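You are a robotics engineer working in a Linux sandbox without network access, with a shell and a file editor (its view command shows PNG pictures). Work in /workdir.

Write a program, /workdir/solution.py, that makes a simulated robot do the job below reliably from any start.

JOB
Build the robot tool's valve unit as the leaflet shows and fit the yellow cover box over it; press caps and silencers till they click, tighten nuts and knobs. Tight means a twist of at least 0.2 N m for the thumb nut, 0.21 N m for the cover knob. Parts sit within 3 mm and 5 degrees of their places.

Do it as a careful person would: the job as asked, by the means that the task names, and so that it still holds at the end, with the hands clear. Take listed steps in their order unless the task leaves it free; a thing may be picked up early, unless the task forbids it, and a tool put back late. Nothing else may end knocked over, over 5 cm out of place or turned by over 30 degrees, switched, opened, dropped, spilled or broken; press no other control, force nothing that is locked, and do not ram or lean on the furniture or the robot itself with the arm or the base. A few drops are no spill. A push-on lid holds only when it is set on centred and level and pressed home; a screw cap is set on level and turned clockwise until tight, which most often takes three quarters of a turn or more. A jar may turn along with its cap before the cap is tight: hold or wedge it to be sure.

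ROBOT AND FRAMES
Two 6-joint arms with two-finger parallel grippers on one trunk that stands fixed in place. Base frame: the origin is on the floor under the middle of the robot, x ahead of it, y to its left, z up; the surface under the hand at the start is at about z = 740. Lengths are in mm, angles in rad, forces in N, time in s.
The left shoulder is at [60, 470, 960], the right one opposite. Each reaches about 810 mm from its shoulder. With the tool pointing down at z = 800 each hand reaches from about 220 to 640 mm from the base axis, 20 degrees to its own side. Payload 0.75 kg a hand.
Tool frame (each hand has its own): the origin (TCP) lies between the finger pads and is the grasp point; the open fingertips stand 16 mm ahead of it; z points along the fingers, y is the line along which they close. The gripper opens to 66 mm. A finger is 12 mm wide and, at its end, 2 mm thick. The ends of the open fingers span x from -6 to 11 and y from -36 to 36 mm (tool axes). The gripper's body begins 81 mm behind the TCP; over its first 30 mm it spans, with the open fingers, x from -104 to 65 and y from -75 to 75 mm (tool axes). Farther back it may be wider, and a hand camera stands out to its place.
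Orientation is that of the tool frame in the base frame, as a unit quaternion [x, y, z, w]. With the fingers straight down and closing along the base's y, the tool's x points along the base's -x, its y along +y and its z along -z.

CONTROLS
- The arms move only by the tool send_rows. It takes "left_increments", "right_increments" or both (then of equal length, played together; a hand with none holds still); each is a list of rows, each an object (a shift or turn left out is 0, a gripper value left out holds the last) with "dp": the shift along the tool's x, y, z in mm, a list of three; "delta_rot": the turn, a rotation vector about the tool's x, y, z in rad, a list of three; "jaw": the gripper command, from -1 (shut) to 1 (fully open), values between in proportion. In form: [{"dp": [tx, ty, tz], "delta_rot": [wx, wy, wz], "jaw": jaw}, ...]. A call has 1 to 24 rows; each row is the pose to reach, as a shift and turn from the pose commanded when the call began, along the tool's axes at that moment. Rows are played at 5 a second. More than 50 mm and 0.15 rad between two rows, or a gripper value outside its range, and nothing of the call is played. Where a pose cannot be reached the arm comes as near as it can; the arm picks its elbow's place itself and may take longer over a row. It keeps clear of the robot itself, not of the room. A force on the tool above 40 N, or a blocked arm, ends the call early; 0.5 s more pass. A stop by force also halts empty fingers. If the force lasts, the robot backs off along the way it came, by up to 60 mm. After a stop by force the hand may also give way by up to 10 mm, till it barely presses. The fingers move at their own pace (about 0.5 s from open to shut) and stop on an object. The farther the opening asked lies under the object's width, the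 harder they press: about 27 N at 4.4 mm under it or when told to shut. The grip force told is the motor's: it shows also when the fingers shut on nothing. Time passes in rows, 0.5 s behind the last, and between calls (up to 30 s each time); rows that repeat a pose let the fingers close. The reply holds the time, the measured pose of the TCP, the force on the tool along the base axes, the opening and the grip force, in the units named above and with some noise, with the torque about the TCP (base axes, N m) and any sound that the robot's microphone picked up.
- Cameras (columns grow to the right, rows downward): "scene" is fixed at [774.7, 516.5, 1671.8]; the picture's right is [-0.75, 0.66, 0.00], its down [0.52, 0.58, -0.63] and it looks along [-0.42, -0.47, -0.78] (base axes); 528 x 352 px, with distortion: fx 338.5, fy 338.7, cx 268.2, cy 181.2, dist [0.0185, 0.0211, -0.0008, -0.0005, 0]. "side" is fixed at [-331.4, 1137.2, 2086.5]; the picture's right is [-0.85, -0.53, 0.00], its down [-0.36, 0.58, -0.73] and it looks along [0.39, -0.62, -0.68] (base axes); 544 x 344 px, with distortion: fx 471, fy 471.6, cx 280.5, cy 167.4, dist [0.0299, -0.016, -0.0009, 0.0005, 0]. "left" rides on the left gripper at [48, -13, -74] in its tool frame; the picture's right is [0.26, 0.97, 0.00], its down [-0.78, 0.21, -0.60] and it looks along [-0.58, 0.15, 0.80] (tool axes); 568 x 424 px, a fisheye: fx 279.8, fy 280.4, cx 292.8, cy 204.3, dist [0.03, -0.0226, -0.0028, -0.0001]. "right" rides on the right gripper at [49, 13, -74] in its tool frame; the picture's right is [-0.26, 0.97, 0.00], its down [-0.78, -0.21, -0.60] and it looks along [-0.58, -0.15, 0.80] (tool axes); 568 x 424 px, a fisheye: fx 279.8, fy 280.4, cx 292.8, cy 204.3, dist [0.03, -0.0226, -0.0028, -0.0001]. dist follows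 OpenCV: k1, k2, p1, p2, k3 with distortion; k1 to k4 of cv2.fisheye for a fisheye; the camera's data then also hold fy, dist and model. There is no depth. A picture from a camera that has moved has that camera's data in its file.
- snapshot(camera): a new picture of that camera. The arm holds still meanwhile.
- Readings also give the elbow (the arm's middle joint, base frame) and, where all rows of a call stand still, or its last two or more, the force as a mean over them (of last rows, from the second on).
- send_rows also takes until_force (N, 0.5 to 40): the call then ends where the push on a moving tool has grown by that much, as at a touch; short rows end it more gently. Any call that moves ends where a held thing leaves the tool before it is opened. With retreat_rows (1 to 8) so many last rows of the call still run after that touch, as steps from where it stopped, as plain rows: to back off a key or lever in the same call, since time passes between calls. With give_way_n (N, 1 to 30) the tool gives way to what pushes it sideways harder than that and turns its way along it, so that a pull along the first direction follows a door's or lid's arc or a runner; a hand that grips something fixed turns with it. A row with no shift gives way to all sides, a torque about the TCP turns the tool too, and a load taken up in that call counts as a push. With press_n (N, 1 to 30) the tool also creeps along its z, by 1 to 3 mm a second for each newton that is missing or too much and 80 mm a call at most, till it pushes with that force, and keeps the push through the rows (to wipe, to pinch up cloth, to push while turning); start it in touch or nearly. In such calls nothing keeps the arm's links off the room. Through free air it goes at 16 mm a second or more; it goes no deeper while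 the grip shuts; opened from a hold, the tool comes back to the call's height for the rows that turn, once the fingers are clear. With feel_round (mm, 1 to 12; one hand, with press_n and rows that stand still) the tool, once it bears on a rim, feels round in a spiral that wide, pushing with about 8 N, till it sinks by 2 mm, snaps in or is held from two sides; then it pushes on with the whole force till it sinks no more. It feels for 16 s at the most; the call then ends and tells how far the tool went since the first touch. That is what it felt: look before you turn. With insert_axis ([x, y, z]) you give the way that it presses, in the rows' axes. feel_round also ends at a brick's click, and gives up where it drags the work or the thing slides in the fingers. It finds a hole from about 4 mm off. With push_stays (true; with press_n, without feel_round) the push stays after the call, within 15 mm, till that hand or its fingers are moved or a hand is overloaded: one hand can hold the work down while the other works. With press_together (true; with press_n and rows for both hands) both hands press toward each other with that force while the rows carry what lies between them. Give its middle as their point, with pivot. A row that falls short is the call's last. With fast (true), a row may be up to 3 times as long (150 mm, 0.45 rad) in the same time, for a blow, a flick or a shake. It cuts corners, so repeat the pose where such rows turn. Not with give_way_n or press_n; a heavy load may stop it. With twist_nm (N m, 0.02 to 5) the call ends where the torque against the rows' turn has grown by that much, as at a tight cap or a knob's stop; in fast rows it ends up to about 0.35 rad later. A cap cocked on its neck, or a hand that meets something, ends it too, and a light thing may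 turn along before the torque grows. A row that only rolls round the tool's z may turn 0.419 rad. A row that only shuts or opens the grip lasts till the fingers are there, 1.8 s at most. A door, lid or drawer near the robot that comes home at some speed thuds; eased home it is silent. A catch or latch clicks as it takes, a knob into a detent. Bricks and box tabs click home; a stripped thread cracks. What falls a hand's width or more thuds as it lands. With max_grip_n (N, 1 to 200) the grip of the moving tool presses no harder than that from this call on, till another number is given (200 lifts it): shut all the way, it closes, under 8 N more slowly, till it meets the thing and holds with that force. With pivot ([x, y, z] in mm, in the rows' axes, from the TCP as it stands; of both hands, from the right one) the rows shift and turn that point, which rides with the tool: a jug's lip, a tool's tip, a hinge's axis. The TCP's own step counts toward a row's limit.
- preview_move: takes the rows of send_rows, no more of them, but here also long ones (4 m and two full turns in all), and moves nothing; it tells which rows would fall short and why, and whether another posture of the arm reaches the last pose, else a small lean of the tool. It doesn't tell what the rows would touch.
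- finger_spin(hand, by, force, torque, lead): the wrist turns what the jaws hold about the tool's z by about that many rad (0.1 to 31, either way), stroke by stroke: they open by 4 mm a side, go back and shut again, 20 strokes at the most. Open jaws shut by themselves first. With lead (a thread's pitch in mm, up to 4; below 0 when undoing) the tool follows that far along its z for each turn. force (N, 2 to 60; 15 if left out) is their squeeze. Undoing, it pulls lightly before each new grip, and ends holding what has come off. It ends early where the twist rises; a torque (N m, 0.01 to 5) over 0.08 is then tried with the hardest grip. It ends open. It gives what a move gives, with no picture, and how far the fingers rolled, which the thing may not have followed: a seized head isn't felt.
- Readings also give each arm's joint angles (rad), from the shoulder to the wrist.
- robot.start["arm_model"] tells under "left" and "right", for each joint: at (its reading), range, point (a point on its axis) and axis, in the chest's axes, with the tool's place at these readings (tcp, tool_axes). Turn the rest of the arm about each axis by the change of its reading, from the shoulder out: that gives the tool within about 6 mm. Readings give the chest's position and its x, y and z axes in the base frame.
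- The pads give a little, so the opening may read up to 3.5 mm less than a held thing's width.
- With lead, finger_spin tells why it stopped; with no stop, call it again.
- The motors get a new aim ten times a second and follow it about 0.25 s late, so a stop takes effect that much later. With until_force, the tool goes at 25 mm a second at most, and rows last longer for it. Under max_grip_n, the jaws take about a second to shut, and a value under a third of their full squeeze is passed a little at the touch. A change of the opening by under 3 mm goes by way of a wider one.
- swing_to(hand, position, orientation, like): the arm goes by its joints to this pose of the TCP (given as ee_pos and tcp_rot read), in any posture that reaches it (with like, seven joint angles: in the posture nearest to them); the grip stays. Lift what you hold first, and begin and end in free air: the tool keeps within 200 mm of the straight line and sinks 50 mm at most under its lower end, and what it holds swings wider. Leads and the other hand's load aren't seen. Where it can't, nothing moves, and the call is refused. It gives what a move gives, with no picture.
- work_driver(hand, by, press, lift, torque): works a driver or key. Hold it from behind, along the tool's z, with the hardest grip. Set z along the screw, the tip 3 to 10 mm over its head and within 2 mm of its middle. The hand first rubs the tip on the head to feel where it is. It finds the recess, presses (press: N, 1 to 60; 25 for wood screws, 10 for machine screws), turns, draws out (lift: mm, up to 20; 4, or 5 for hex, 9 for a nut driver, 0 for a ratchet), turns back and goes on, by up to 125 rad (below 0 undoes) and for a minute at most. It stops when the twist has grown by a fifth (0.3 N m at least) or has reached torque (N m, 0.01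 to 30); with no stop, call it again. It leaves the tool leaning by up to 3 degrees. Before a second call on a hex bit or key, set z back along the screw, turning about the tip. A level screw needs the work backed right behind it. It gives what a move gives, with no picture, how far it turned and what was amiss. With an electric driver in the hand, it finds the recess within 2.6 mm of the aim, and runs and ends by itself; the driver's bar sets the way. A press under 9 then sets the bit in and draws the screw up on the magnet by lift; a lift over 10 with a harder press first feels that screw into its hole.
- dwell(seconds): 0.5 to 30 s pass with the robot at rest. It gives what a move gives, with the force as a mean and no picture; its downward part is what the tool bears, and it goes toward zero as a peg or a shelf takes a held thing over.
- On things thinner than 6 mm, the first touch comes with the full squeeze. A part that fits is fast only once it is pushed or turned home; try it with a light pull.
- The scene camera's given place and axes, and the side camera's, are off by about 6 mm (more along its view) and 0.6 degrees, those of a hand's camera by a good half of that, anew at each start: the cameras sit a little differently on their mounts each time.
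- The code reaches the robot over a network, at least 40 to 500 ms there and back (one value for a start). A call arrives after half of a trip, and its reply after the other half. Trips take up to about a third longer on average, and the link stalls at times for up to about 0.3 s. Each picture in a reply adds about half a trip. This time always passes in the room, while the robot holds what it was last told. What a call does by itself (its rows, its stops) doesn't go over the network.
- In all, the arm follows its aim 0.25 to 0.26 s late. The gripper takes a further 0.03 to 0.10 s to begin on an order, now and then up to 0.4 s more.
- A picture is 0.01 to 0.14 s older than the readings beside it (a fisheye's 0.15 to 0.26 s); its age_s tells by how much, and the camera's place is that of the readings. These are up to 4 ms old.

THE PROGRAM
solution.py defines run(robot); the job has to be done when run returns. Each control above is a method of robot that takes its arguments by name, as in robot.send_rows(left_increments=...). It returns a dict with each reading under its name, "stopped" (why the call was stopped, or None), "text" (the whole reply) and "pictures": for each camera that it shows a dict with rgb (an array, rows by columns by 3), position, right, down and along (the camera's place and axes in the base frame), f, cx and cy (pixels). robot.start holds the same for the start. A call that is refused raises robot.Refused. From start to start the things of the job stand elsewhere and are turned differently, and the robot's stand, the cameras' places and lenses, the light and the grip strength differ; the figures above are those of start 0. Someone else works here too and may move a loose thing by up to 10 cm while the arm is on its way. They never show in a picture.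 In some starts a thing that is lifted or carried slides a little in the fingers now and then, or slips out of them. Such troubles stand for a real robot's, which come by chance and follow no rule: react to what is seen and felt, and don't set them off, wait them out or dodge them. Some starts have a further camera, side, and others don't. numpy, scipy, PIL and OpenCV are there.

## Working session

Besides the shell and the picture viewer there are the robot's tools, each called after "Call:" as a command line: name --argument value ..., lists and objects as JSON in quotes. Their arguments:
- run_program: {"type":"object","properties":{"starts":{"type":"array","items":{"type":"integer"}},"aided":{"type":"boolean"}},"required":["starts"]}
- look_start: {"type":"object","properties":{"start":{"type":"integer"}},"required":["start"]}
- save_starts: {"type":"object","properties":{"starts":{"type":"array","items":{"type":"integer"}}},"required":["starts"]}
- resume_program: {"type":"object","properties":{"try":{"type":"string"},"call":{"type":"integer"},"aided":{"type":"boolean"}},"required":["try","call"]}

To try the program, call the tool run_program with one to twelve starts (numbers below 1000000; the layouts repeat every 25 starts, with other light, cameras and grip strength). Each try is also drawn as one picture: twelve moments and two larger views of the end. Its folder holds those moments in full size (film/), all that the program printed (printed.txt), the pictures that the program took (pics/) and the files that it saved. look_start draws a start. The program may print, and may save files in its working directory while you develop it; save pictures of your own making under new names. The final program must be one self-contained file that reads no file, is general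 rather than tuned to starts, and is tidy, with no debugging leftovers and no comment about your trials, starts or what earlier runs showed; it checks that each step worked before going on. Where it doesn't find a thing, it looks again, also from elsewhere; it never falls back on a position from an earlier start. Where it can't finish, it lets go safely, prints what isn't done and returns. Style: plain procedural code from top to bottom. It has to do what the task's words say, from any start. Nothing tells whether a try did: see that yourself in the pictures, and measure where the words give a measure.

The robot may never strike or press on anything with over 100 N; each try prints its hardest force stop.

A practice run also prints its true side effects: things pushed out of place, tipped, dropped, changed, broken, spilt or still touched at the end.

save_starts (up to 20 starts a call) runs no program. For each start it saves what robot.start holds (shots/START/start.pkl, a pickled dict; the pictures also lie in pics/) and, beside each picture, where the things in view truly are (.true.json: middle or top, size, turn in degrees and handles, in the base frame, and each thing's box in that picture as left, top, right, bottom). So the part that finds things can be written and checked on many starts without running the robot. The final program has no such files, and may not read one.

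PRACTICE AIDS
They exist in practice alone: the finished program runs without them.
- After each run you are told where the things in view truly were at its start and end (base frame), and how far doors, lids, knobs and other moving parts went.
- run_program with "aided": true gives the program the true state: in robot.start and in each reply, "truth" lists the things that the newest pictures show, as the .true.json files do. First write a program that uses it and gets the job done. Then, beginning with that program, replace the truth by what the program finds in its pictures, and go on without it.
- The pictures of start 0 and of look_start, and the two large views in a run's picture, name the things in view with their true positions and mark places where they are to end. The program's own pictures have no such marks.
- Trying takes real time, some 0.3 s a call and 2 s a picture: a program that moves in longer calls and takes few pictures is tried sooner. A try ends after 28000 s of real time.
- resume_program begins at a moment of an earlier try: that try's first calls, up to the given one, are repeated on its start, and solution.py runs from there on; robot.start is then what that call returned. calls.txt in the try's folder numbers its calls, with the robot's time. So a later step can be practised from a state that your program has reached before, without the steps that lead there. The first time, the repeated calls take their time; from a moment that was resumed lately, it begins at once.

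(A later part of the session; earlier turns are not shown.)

```bash
cd /workdir && cat src/i_handle.py
```

```text
# ------------------------------------------------------------------ seeing from close by

def fit_part(job, view, part, prior, reach, frame):
    around = [own_fingers(job, view)] + scene_of(job, part)
    found = fit_roughly(view, part["kind"]["model"], frame, around, part["kind"]["middle"], prior, reach)
    say("   fit", part["kind"]["name"], "%.2f" % found["share"], found["count"], gaps(inverse(prior["frame"]) @ found["pose"] @ inverse(frame) @ prior["frame"]) / UNITS, np.sqrt(np.diag(found["doubt"])) / UNITS)  # DEV
    trace_fit(view, part["kind"]["model"], found["pose"], around)  # DEV
    return found


def sight_part(job, view, part):
    """Measures a loose part anew; returns whether it is there."""
    kind, prior = part["kind"], resting_leeway(part, 6, 1.2, 6 * DEG)
    starts = [part["pose"] @ spin(Z, turn * DEG) for turn in ((0, 18, -18, 36) if kind is KNOB else (0,))]
    found = max((fit_part(job, view, part, prior, reach, start) for start in starts for reach in (6, 24)), key=lambda each: each["share"])
    say("   fit", kind["name"], "%.2f" % found["share"], "best")  # DEV
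    expect(job, view, scene_of(job, part))
    backing = support([view], kind["model"], found["pose"])
    say("   support %.2f" % (backing["total"] / (backing["area"] + 1)), backing["area"])  # DEV
    if found["share"] < 0.28 or backing["total"] < 0.3 * backing["area"]:
        return False
    part["pose"] = found["pose"]
    return True


def sight_held(job, view, arm):
    """Measures how a part sits in the hand, in a picture of either hand's camera."""
    part, own = arm["held"], view["hand"] == arm["hand"]
    tool = own_fingers(job, view)[1] if own else tool_of(arm)
    prior = leeway(tool @ pose(PAD), (1.0, 0.7, 1.2) if own else 3, np.array([1.2, 3, 1.2]) * DEG)
    found = fit_part(job, view, part, prior, 12, tool @ part["as_taken"])
    if found["share"] < 0.6 or found["strayed"] > 4:
        prior = leeway(tool @ pose(PAD), (5, 1.0, 5) if own else 6, np.array([2, 12, 2]) * DEG)
        slid = fit_part(job, view, part, prior, 36, tool @ part["as_taken"])
        if slid["share"] > found["share"] + 0.05:
            found, part["as_taken"] = slid, inverse(tool) @ slid["pose"]
    if found["share"] > 0.4:
        part["in_hand"] = inverse(tool) @ found["pose"]
    part["pose"] = tool @ part["in_hand"]


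def fixture_shift(job, view):
    """By what this very picture shows the fixture to be off."""
    around = [own_fingers(job, view)] + scene_of(job)[1:]
    prior = leeway(pose(view["pose"][:3, 3]), 2.5, 0.3 * DEG)
    found = fit_roughly(view, FIXTURE, job["fixture"], around, (0, 0, DECK), prior, 12)
    say("   fixture", "%.2f" % found["share"], found["count"], gaps(inverse(prior["frame"]) @ found["pose"] @ inverse(job["fixture"]) @ prior["frame"]) / UNITS, np.sqrt(np.diag(found["doubt"])) / UNITS)  # DEV
    trace_fit(view, FIXTURE, found["pose"], around)  # DEV
    return found["pose"] @ inverse(job["fixture"]) if found["share"] > 0.45 and found["count"] > 60 else np.eye(4)


def sits_right(job, view, part):
    """Whether a part that was let go is in its place; where it is not, notes its pose."""
    shift = fixture_shift(job, view)
    seat = shift @ part["pose"]
    prior = leeway(pose(carry(seat, part["kind"]["middle"])), 4, 5 * DEG)
    found = fit_part(job, view, part, prior, 24, seat)
    off = gaps(inverse(prior["frame"]) @ found["pose"] @ inverse(seat) @ prior["frame"])
    sure = np.maximum(abs(off) - np.sqrt(np.diag(found["doubt"])), 0)
    if found["share"] > 0.45 and length(sure[:3]) < 2.5 and length(sure[3:5] if part["kind"]["round"] else sure[3:]) < 4 * DEG:
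        return True
    part["pose"] = inverse(shift) @ found["pose"]
    return False


# ------------------------------------------------------------------ taking a part

def come_down(job, arm, goal, height, tolerance, opening=None):
    """Down to a height above a pose, again and again till it is right above it."""
    end = shifted(goal, Z * height)
    for _ in range(5):
        top = shifted(end, Z * max((tool_of(arm) - end)[2, 3], 4))
        play(job, arm, straight(tool_of(arm), top, 10) + [top] * 2 + straight(top, end, 10), opening)
        if length((tool_of(arm) - end)[:2, 3]) < tolerance and abs((tool_of(arm) - end)[2, 3]) < 2:
            break


def lower(job, arm, goal, pace, push):
    """Straight down from right above the goal, to end there with a push; returns the reply."""
    path = straight(shifted(goal, Z * (tool_of(arm) - goal)[2, 3]), goal, pace)
    return play(job, arm, path + [goal] * 2, push=[0] * len(path) + [push] * 2)


def rise(job, arm, height):
    goal = within_reach(arm, shifted(tool_of(arm), Z * height), 0.01)
    play(job, arm, straight(tool_of(arm), goal, 12))


def let_go(job, arm, opening, height):
    arm["held"] = None
    set_fingers(job, arm, opening)
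    rise(job, arm, height)


def forget(job, part):
    job["parts"] = [each for each in job["parts"] if each is not part]


def fitted(job, kind):
    return [part for part in job["parts"] if part["kind"] is kind and part["placed"]]


def viewpoint(arm, kind, frame, tool):
    """The pose above a grip from which the camera sees the whole part."""
    behind = carry(inverse(tool) @ frame, kind["corners"])[:, 0].max()
    hover = shifted(tool, Z * rise_for(kind, frame, tool))
    return within_reach(arm, shifted(hover, (unit(tool[:3, 0] * (1, 1, 0)) + Z) * max(behind - 45, 0)), 0.02)


def pick(job, move):
    """Takes a part; returns whether the hand holds it. A part that is not where it was is struck from the job."""
    arm, part = move["arm"], move["part"]
    kind, planned = part["kind"], part["pose"]
    if not travel(job, arm, viewpoint(arm, kind, planned, planned @ move["grip"]), OPEN):
        return False
    if not sight_part(job, look(job, arm), part):
        forget(job, part)
        return False
    change = gaps(inverse(planned) @ part["pose"])
    if length(change[:3]) > 9 or length(change[3:]) > 12 * DEG:
        return False
    tool = part["pose"] @ move["grip"]
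    come_down(job, arm, tool, rise_for(kind, part["pose"], tool) - 14, 1.6, move["opening"])
    play(job, arm, straight(shifted(tool, Z * (tool_of(arm) - tool)[2, 3]), tool, 7))
    if length((tool_of(arm) - tool)[:3, 3]) > 1.8:
        play(job, arm, [tool], push=0)
    off = gaps(pose(-PAD) @ inverse(tool_of(arm)) @ tool @ pose(PAD))
    set_fingers(job, arm, 0)
    if not -4.5 < arm["width"] - move["width"] < 3:
        let_go(job, arm, move["opening"], 45)
        forget(job, part)
        return False
    in_hand = pose(PAD + off[:3] * (1, 0, 1), Y * off[4]) @ pose(-PAD) @ inverse(move["grip"])
    arm["held"] = part
    part.update(in_hand=in_hand, as_taken=in_hand, width=arm["width"])
    rise(job, arm, 30)
    return True


# ------------------------------------------------------------------ fitting a part

PROBES = ((0, 0), (0, 0), (1.2, 1.2), (-1.2, -1.2), (1.2, -1.2), (-1.2, 1.2))


def height_over(arm, seat):
    return (tool_of(arm) @ arm["held"]["in_hand"] - seat)[2, 3]


def aim_at_seat(job, move, eye):
    """Looks at the held part and the fixture; returns the seat as that picture shows it."""
    view = look(job, eye)
    sight_held(job, view, move["arm"])
    return fixture_shift(job, view) @ move["seat"]


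def rub_in(job, arm, seat, goal, radii):
    """Rubs the held part round on what it has stuck on, in a widening spiral, for it to drop in; returns the reply."""
    centre = shifted(goal, Z * ((tool_of(arm) - goal)[2, 3] - 2))
    path = [shifted(turned(centre, Z * 0.4 * DEG * radius * np.sin(1.5 * k), seat[:3, 3]), radius * np.array([np.cos(0.6 * k), np.sin(0.6 * k), 0]))
            for k, radius in enumerate(np.linspace(*radii, 21))]
    return play(job, arm, path + [centre] * 2, push=3)


def push_in(job, arm, seat, goal):
    """Lowers the held part from right above its seat all the way; returns whether it got there, or clicked if it should."""
    kind = arm["held"]["kind"]
    stage = (kind["entry"] - 6) * (kind["entry"] > 12)
    heard = lower(job, arm, shifted(goal, Z * stage), 3, 4)["text"]
    say("   left", (tool_of(arm) - goal)[:3, 3])  # DEV
    for radii in ((1, 3), (3, 5)):
        if "snap" not in heard and kind["entry"] + 4 > height_over(arm, seat) > kind["entry"] - 3:
            heard += rub_in(job, arm, seat, goal, radii)["text"]
            say("   left", (tool_of(arm) - goal)[:3, 3])  # DEV
    if 2 < height_over(arm, seat) < kind["entry"] - 2.5 and "snap" not in heard:
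        heard += lower(job, arm, goal, 5, 4)["text"]
        say("   left", (tool_of(arm) - goal)[:3, 3])  # DEV
    if kind["fixing"] == "set":
        return height_over(arm, seat) < 3
    for force in (12, 22):
        if "snap" not in heard and height_over(arm, seat) < kind["entry"] - 2.5:
            heard += play(job, arm, [goal] * 3, push=force)["text"]
            say("   left", (tool_of(arm) - goal)[:3, 3])  # DEV
    play(job, arm, [tool_of(arm)], push=0)
    return "snap" in heard


def seat_part(job, move):
    """Brings the held part into its seat, aiming anew where it sticks; returns whether it went in."""
    arm, part = move["arm"], move["part"]
    kind = part["kind"]
    for probe in PROBES:
        above = shifted(move["seat"] @ inverse(part["in_hand"]), Z * (kind["entry"] + 11))
        if play(job, arm, straight(tool_of(arm), above, 8))["short"]:
            return False
        seat = aim_at_seat(job, move, arm)
        goal = shifted(seat @ inverse(part["in_hand"]), (*probe, 0))
        if slack(arm, np.array([goal, shifted(goal, Z * kind["entry"])])).min() < 0:
            return False
        come_down(job, arm, goal, kind["entry"] + 2.5, 1.0)
        if start_thread(job, move, seat, goal) if kind["fixing"] == "screw" else push_in(job, arm, seat, goal):
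            return True
    return False


# ------------------------------------------------------------------ screwing

TWIST = 0.27  # N m
LAST_STROKES = 1.2  # rad; longer ones would roll the fingers off a tight nut


def is_fast(job, arm):
    """Whether what the fingers hold withstands a light pull: the force grows, and the hand hardly rises."""
    start = tool_of(arm)
    reply = play(job, arm, [shifted(start, Z * 3)] * 3, push=-9)
    pull = -reply[arm["hand"] + "_contact_force"][2]
    say("   pulled up by %.1f" % (tool_of(arm) - start)[2, 3], "with %.0f" % pull)  # DEV
    return bool(reply["stopped"]) or pull - (tool_of(arm) - start)[2, 3] > 6


def stroke(job, arm, start, axis, angle):
    """Turns the hand clockwise about a screw's axis; returns how far it got and whether the screw withstood it.

    It does where the twist stops the hand, or where the fingers, at their hardest grip, roll along it.
    """
    angles = np.linspace(0, angle, int(angle / 0.12) + 2)
    path = [turned(start, -Z * each, axis) for each in angles]
    off, width = tool_of(arm) - start, arm["width"]
    twisted = "torque grew" in play(job, arm, path[1:], push=3, twist_nm=TWIST)["text"]
    reached = np.argmin([length(turn_of(inverse(step) @ tool_of(arm))) for step in path])
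    rolled = length((tool_of(arm) - path[reached] - off)[:2, 3])
    say("   rolled %.1f" % rolled, "narrower %.1f" % (width - arm["width"]), twisted)  # DEV
    return angles[reached], twisted or rolled > 3.3 * max(angle, 1) or arm["width"] < width - 2.5


def turn_back(job, arm, start, axis, angle):
    angles = np.linspace(angle, 0, int(angle / 0.36) + 2)
    play(job, arm, [shifted(turned(start, -Z * each, axis), Z * 4) for each in angles], fast=True)


def start_thread(job, move, seat, goal):
    """Sets the held part on its post and gives it a first turn; returns whether it has taken the thread."""
    arm, part, axis = move["arm"], move["part"], seat[:3, 3]
    lower(job, arm, shifted(goal, Z * (part["kind"]["entry"] - 3)), 3, 4)
    say("   left", (tool_of(arm) - goal)[:3, 3])  # DEV
    height = height_over(arm, seat)
    start = shifted(seat @ inverse(part["in_hand"]), Z * height)
    arm["held"] = None  # the fingers may roll on a part that is fast
    angle, _ = stroke(job, arm, start, axis, move["stroke"])
    if not is_fast(job, arm):
        arm["held"] = part
        turn_back(job, arm, shifted(start, Z * 4), axis, angle)
        return False
    part.update(move=dict(move, seat=seat), top=min(height, part["kind"]["entry"]), angle=angle,
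                sunk=part["kind"]["thread"][1] * angle / (2 * np.pi), tight=False)
    play(job, arm, [tool_of(arm)], push=0)
    return True


def screw_down(job, part):
    """Screws a started part on by strokes till it has twice withstood the hand.

    The first nut stops short of that, since one tight nut alone would lever the bar up.
    """
    move, (depth, pitch) = part["move"], part["kind"]["thread"]
    arm, axis, stops, missed = move["arm"], move["seat"][:3, 3], 0, 0
    limit = depth - 0.8 if part["kind"] is NUT and len(fitted(job, NUT)) == 1 else max(part["sunk"], depth) + 1.8
    while stops < 2 and missed < 3 and part["sunk"] < limit - 0.05:
        start = shifted(move["seat"] @ move["grip"], Z * (part["top"] - min(part["sunk"], depth) - 1.5 * missed))
        set_fingers(job, arm, move["release"])
        turn_back(job, arm, start, axis, part["angle"])
        come_down(job, arm, start, 0, 1.5)
        set_fingers(job, arm, 0)
        if abs(arm["width"] - part["width"]) > 3.5:
            part["angle"], missed = 0, missed + 1
            continue
        loose = (min(limit, depth - 0.45) - part["sunk"]) / pitch * 2 * np.pi
        part["angle"], withstood = stroke(job, arm, start, axis, min(move["stroke"], max(loose, LAST_STROKES)))
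        early = part["sunk"] < depth - 0.7
        part["sunk"] += max(pitch * part["angle"] / (2 * np.pi), 0.5 if withstood and early else 0.04)
        stops += withstood and not early
        say("   stroke %.2f" % part["angle"], withstood, "sunk %.1f" % part["sunk"], "height %.1f" % (tool_of(arm) - move["seat"] @ move["grip"])[2, 3])  # DEV
    part["tight"] = stops == 2 or stops == 1 and part["sunk"] > depth + 1


def tighten(job, part):
    """Goes back to a part that sits on its thread and tightens it; returns whether it is tight."""
    move = part["move"]
    if travel(job, move["arm"], shifted(move["seat"] @ move["grip"], Z * 35), move["release"]):
        come_down(job, move["arm"], move["seat"] @ move["grip"], 18, 2)
        part["angle"] = 0
        screw_down(job, part)
        let_go(job, move["arm"], move["release"], 35)
    return part["tight"]


# ------------------------------------------------------------------ the cover

def watch(job, arm):
    """Brings the free hand's camera to where it sees the fixture under the cover; returns whether it got there."""
    eye, middle = job[other_hand(arm["hand"])], carry(job["fixture"], (12, 0, 70))
    goals = np.array([aimed_at(eye, middle, distance, bearing(eye, middle) + yaw * DEG, tilt * DEG, 0.35)
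                      for yaw in (0, 15, -15, 30, -30, 50, -50) for tilt in (45, 35, 55) for distance in (340, 380, 300, 430)])
    goals = goals[slack(eye, goals) > 0.08]
    goals = goals[hand_room(eye, heights_for(job, eye), goals, OPEN) == MARGINS[-1]]
    return any(travel(job, eye, goal, OPEN) for goal in goals[:4])


def seat_cover(job, move):
    """Lowers the cover over the unit as the other hand's camera shows them; returns whether it got there."""
    arm, part = move["arm"], move["part"]
    sight_held(job, look(job, arm), arm)
    eye = job[other_hand(arm["hand"])] if watch(job, arm) else arm
    for probe in PROBES:
        for _ in range(5):
            seat = aim_at_seat(job, move, eye)
            miss = (carry(part["pose"], COVER["corners"]) - carry(seat, COVER["corners"]))[:, :2]
            say("   miss %.1f" % abs(miss).max(), "height %.1f" % height_over(arm, seat))  # DEV
            goal = shifted(seat @ inverse(part["in_hand"]), (*probe, 0))
            settled = height_over(arm, seat) < 30 and abs(miss).max() < 2.5
            come_down(job, arm, goal, 21, 0.7)
            if settled:
                break
        lower(job, arm, goal, 3, 5)
        seat = aim_at_seat(job, move, eye)
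        say("   height %.1f" % height_over(arm, seat))  # DEV
        if height_over(arm, seat) < 3:
            return True
        rise(job, arm, 26 - height_over(arm, seat))
    return False


# ------------------------------------------------------------------ whole moves, and what may go wrong in them

def put(job, move):
    """Sets the held part down where the move ends; returns whether the hand is rid of it."""
    arm, part = move["arm"], move["part"]
    kind, goal = part["kind"], move["seat"] @ inverse(part["in_hand"])
    if not np.isfinite(move["cost"]) or not travel(job, arm, shifted(goal, Z * (kind["approach"] if move["final"] else 26))):
        return False
    if move["final"]:
        part["placed"] = seat_cover(job, move) if kind is COVER else seat_part(job, move)
        if not part["placed"]:
            rise(job, arm, kind["approach"] - height_over(arm, move["seat"]))
            return False
        if kind["fixing"] == "screw":
            screw_down(job, part)
    else:
        sight_held(job, look(job, arm), arm)
        goal = move["seat"] @ inverse(part["in_hand"])
        come_down(job, arm, goal, 5, 3)
        lower(job, arm, goal, 3, 4)
    part.update(pose=move["seat"], uneven=perched(kind, move["seat"]))
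    let_go(job, arm, move["release"], rise_for(kind, part["pose"], goal))
    if move["final"] and kind["fixing"] == "set":
        eye = job[other_hand(arm["hand"])]
        part["placed"] = sits_right(job, look(job, arm if eye["parked"] else eye), part)
    return True


def put_back(job, move):
    """Takes whatever the fingers still hold, however it hangs, back to where it came from, and lowers it till it touches."""
    arm, taken = move["arm"], move["origin"] @ move["grip"]
    move["part"]["width"] = 0
    set_fingers(job, arm, 0)
    move["part"]["width"] = arm["width"]
    if arm["width"] > 3:
        travel(job, arm, within_reach(arm, shifted(taken, Z * 60)))
        play(job, arm, straight(tool_of(arm), shifted(tool_of(arm), Z * (taken - tool_of(arm))[2, 3]), 5), until_force=12)
        arm["held"] = None
        set_fingers(job, arm, move["opening"])


def accept_seated(job, part, seat):
    """Counts a part that is found in its seat as fitted; one that is found on its post is screwed down."""
    kind, place = part["kind"], job["fixture"] @ seat
    off = max(inverse(place) @ part["pose"] @ kind["turns"], key=np.trace)
    askew = angle_between(off[:3, 2], Z) if kind["round"] else length(turn_of(off))
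    if kind["fixing"] != "screw":
        part["placed"] = length(off[:3, 3]) < 2 and askew < 3 * DEG
    elif length(off[:2, 3]) < 2.5 and off[2, 3] < kind["entry"] + 2 and askew < 8 * DEG:
        move = plan_move(job, part, seat, regrips=False)
        part.update(move=move, width=move["width"], top=kind["entry"], sunk=max(kind["entry"] - off[2, 3] - 2, 0),
                    tight=False, placed=np.isfinite(move["cost"]))
        if part["placed"]:
            tighten(job, part)
    if part["placed"]:
        part["pose"] = place


def search(job, kind, seat, place=None):
    """Looks for a missing part round a place, and then all over the table."""
    say("   LOST", kind["name"], place)  # DEV
    part = None if place is None else find_fallen(job, views_round(job, place, 330), kind, job["fixture"] @ seat)
    for turn in (0.4, -0.3):
        part = part or find_fallen(job, survey_again(job, turn), kind, job["fixture"] @ seat)
    if part:
        accept_seated(job, part, seat)


def make_move(job, move, seat):
    """Takes a part and sets it down; where it does not go in, it is set aside, and where it is lost, it is looked for."""
    arm, part = move["arm"], move["part"]
    trace_move(move)  # DEV
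    with contextlib.suppress(Slipped):
        if pick(job, move) and not put(job, move):
            say("   set aside")  # DEV
            put(job, plan_move(job, part, seat, aside=True))
    if arm["held"]:
        say("   SLIPPED or stuck")  # DEV
        with contextlib.suppress(Slipped):
            put_back(job, move)
        part["pose"] = tool_of(arm) @ part["in_hand"]
        let_go(job, arm, arm["opening"], 60)
        forget(job, part)
    if not any(each is part for each in job["parts"]):
        search(job, part["kind"], seat, np.append(middle_of(part)[:2], TABLE_Z + part["kind"]["middle"][2]))


def install(job, kind, seat):
    """Brings a part of a kind to a seat, by way of the table where it needs a new grip; returns whether it is fitted."""
    count, looked_again = len(fitted(job, kind)), False
    for _ in range(12):
        move = best_move(job, kind, seat)
        if move:
            make_move(job, move, seat)
        elif looked_again:
            return False
        else:
            looked_again = True
            for part in [part for part in job["parts"] if part["kind"] is kind and not part["placed"]]:
                forget(job, part)
                search(job, kind, seat, middle_of(part))
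            if missing(job, kind):
                search(job, kind, seat)
        if len(fitted(job, kind)) > count:
            return True
    return False
```

```bash
cd /workdir && cat src/j_run.py src/z_dev.py; cat dev/ed.py
```

```text
# ------------------------------------------------------------------ the job

def explore(job):
    """Calibrates the arms and finds everything on the table; returns whether both hands have seen the fixture."""
    views = []
    for hand in HANDS:
        views += calibration_tour(job, job[hand]) + survey_tour(job, job[hand])
    if min(len(job[hand]["sights"]) for hand in HANDS) < 3:
        views += survey_again(job, 0.4)
    if min(len(job[hand]["sights"]) for hand in HANDS) < 3:
        return False
    find_fittings(job, placed_anew(job, views))
    for kinds in FAMILIES:
        find_parts(job, views, kinds)
    for kind in STEPS:
        for _ in range(missing(job, kind)):
            search(job, kind, kind["seats"][0])
    trace_parts(job)  # DEV
    return True


def do_step(job, kind):
    """Fits all parts of a kind; returns whether they are in their seats, and tight if they should be."""
    for move, seat in clearing_moves(job, kind):
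        if np.isfinite(move["cost"]):
            make_move(job, move, seat)
    for seat in kind["seats"][len(fitted(job, kind)):]:
        checkpoint(job)  # DEV
        if not install(job, kind, seat):
            return False
    return kind["fixing"] != "screw" or all(part["tight"] or tighten(job, part) or tighten(job, part) for part in fitted(job, kind))


def run(robot):
    guess = guess_fixture(robot.start["pictures"].values())
    fixture = pose((*guess[:2], TABLE_Z))
    job = dict(robot=robot, fixture_guess=guess, fixture=fixture, parts=[], others=[(ROBOT_BASE, np.eye(4)), (UNEXPLORED, fixture)],
               **{hand: new_arm(robot.start, hand) for hand in HANDS})
    left = list(STEPS)
    try:
        if explore(job):
            while left and do_step(job, left[0]):
                left.pop(0)
        for hand in HANDS:
            travel(job, job[hand], PARKED[hand], OPEN)
    except robot.Refused as refusal:
        print("The robot refused a move:", refusal)
    print("Not done: " + ", ".join(kind["name"] for kind in left) if left else "The valve unit is built and covered.")
import os,pickle,time,sys
_log=None; UNITS=np.array([1,1,1,DEG,DEG,DEG]); _t0=time.time()
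def say(*a):
    global _log
    if _log is None: _log=open('trace.txt','w'); np.set_printoptions(precision=2,suppress=True,linewidth=200)
    print(*a,file=_log,flush=True)
def extra(r):
    keys=('time_s','left_','right_','chest','left joints','right joints','stops so far')
    return ' | '.join(l for l in r['text'].split('\n') if l.strip() and not l.startswith(keys) and l!=r['stopped'])
def trace_call(job,arm,reply,options,rows):
    job['calls']=job.get('calls',0)+1; h=arm['hand']; T=tool_of(arm); goal=arm.get('goal',T)
    names=[sys._getframe(k).f_code.co_name for k in (4,3,2)]
    say('  #%d t=%.0f %s'%(job['calls'],reply['time_s'],h[0]),'%2d'%rows,'/'.join(n for n in names if n not in('play','go'))[-24:],T[:3,3].round(1),'off',(T[:3,3]-goal[:3,3]).round(1),'%.1f deg'%(length(turn_of(inverse(goal)@T))/DEG),'F',np.round(reply[h+'_contact_force']),'Tz',reply[h+'_wrist_torque'][2],'w',reply[h+'_width'],'g',reply[h+'_finger_force'],options or '',reply['stopped'] or '',extra(reply))
    job.setdefault('log',[]).append((job['calls'],h,arm['joints'],arm['command'],joints_for(arm,goal),arm.get('side'),reply[h+'_contact_force'],reply[h+'_wrist_torque']))
def trace_picture(job,arm,picture,view):
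    job['calls']=job.get('calls',0)+1; n=job['npic']=job.get('npic',-1)+1; view['n']=n
    os.makedirs('v',exist_ok=True)
    pickle.dump(dict(picture=picture,joints=view['joints'],hand=arm['hand'],width=arm['width'],pose=view['pose'],job=strip(job,('sights','log'))),open('v/%03d.pkl'%n,'wb'))
    say('  #%d picture %d %s'%(job['calls'],n,arm['hand']))
MODELS=dict(ROBOT_BASE=ROBOT_BASE,RACK=RACK,LEAFLET=LEAFLET,BAR_REST=BAR_REST,UNEXPLORED=UNEXPLORED)
def strip(x,drop=()):
    if isinstance(x,dict): return {k:(v['name'] if k=='kind' else [([n for n in MODELS if MODELS[n] is m][0],f) for m,f in v] if k=='others' else strip(v,drop)) for k,v in x.items() if k not in('robot','model','edges','view','views','tries','move')+drop}
    if isinstance(x,list): return [strip(v,drop) for v in x]
    return x
def unstrip(j,robot=None):
    j['robot']=robot; j['others']=[(MODELS[n],f) for n,f in j['others']]
    for p in j['parts']: p['kind']=[k for k in STEPS if k['name']==p['kind']][0]; p.setdefault('uneven',False)
    for h in HANDS:
        if j[h]['held']: j[h]['held']=[p for p in j['parts'] if np.allclose(p['pose'],j[h]['held']['pose'])][0]
    return j
def checkpoint(job):
    os.makedirs('c',exist_ok=True); pickle.dump(strip(job),open('c/%d.pkl'%job['calls'],'wb'))
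    say('CHECKPOINT',job['calls'],'cpu %.0f real %.0f'%(time.process_time(),time.time()-_t0))
def trace_move(m):
    p=m['part']; g=m['grip']
    say('== plan',p['kind']['name'],m['arm']['hand'],'cost %.1f'%m['cost'],'final' if m['final'] else 'REGRIP','w',m['width'],'tilt %.0f>%.0f'%tuple(angle_between((F@g)[:3,2],-Z)/DEG for F in(p['pose'],m['seat'])),p['pose'][:3,3].round(),m['seat'][:3,3].round(),m['opening'],m['release'],'stroke %.0f'%(m['stroke']/DEG))
def trace_parts(job):
    say('fixture',job['fixture'][:2,3],turn_of(job['fixture'])[2]/DEG)
    U=np.r_[[DEG]*6,1,1,1,[DEG]*3,1,1,1,DEG,DEG]
    for h in HANDS: say(h,job[h]['errors']/U)
    for p in job['parts']: say('part %-15s'%p['kind']['name'],carry(p['pose'],p['kind']['middle']).round(1),'yaw %.0f'%(np.arctan2(p['pose'][1,0],p['pose'][0,0])/DEG),'LYING' if p['pose'][2,2]<.9 else '','mean %.2f area %.0f'%(p['total']/p['area'],p['area']),p['rivals'])
    say('parts',len(job['parts']))
def trace_fit(view,model,frame,around):
    if 'n' not in view: return
    if 'im' not in view: view['im']=view['rgb'].copy()
    e=outline(view,model,frame,around,3.0)
    for u in np.round(project(view,carry(frame,e['points']))).astype(int): view['im'][u[1],u[0]]=(255,0,255)
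    cv2.imwrite('v/%03d.png'%view['n'],view['im'][:,:,::-1])
TRUE_NAMES={'air valve':VALVE,'exhaust silencer':SILENCER,'blanking block':BLOCK,'clamp bar':BAR,'thumb nut':NUT,'solenoid coil':COIL,'coil cap':CAP,'yellow cover':COVER,'cover knob':KNOB}
def truth_parts(th):
    out=[]
    for t in th:
        k=TRUE_NAMES[t['name']]; F=pose((*t['centre'][:2],740),Z*(t['yaw']+90)*DEG)
        out.append(dict(kind=k,pose=F@(k['rests'][0] if t['tilt']<30 else k['rests'][-1]),placed=False,uneven=False,truth=t))
    return out
def resume(robot,run,call):
    job=unstrip(pickle.load(open('/workdir/runs/%s/c/%d.pkl'%(run,call),'rb')),robot); job['log']=[]
    for h in HANDS:
        if int(run[:3])<18: job[h]['unsure']=20
    return job
def sub(f,a,b):
    p='/workdir/src/'+f; s=open(p).read()
    assert s.count(a)==1,(f,s.count(a),a[:60]); open(p,'w').write(s.replace(a,b))
def func(f,name,new):
    import re
    p='/workdir/src/'+f; s=open(p).read()
    m=re.search(r'^def %s\(.*?(?=^\n\n\S|\Z)'%name,s,re.S|re.M); assert m,name
    open(p,'w').write(s[:m.start()]+new.strip('\n')+'\n'+s[m.end():])
```

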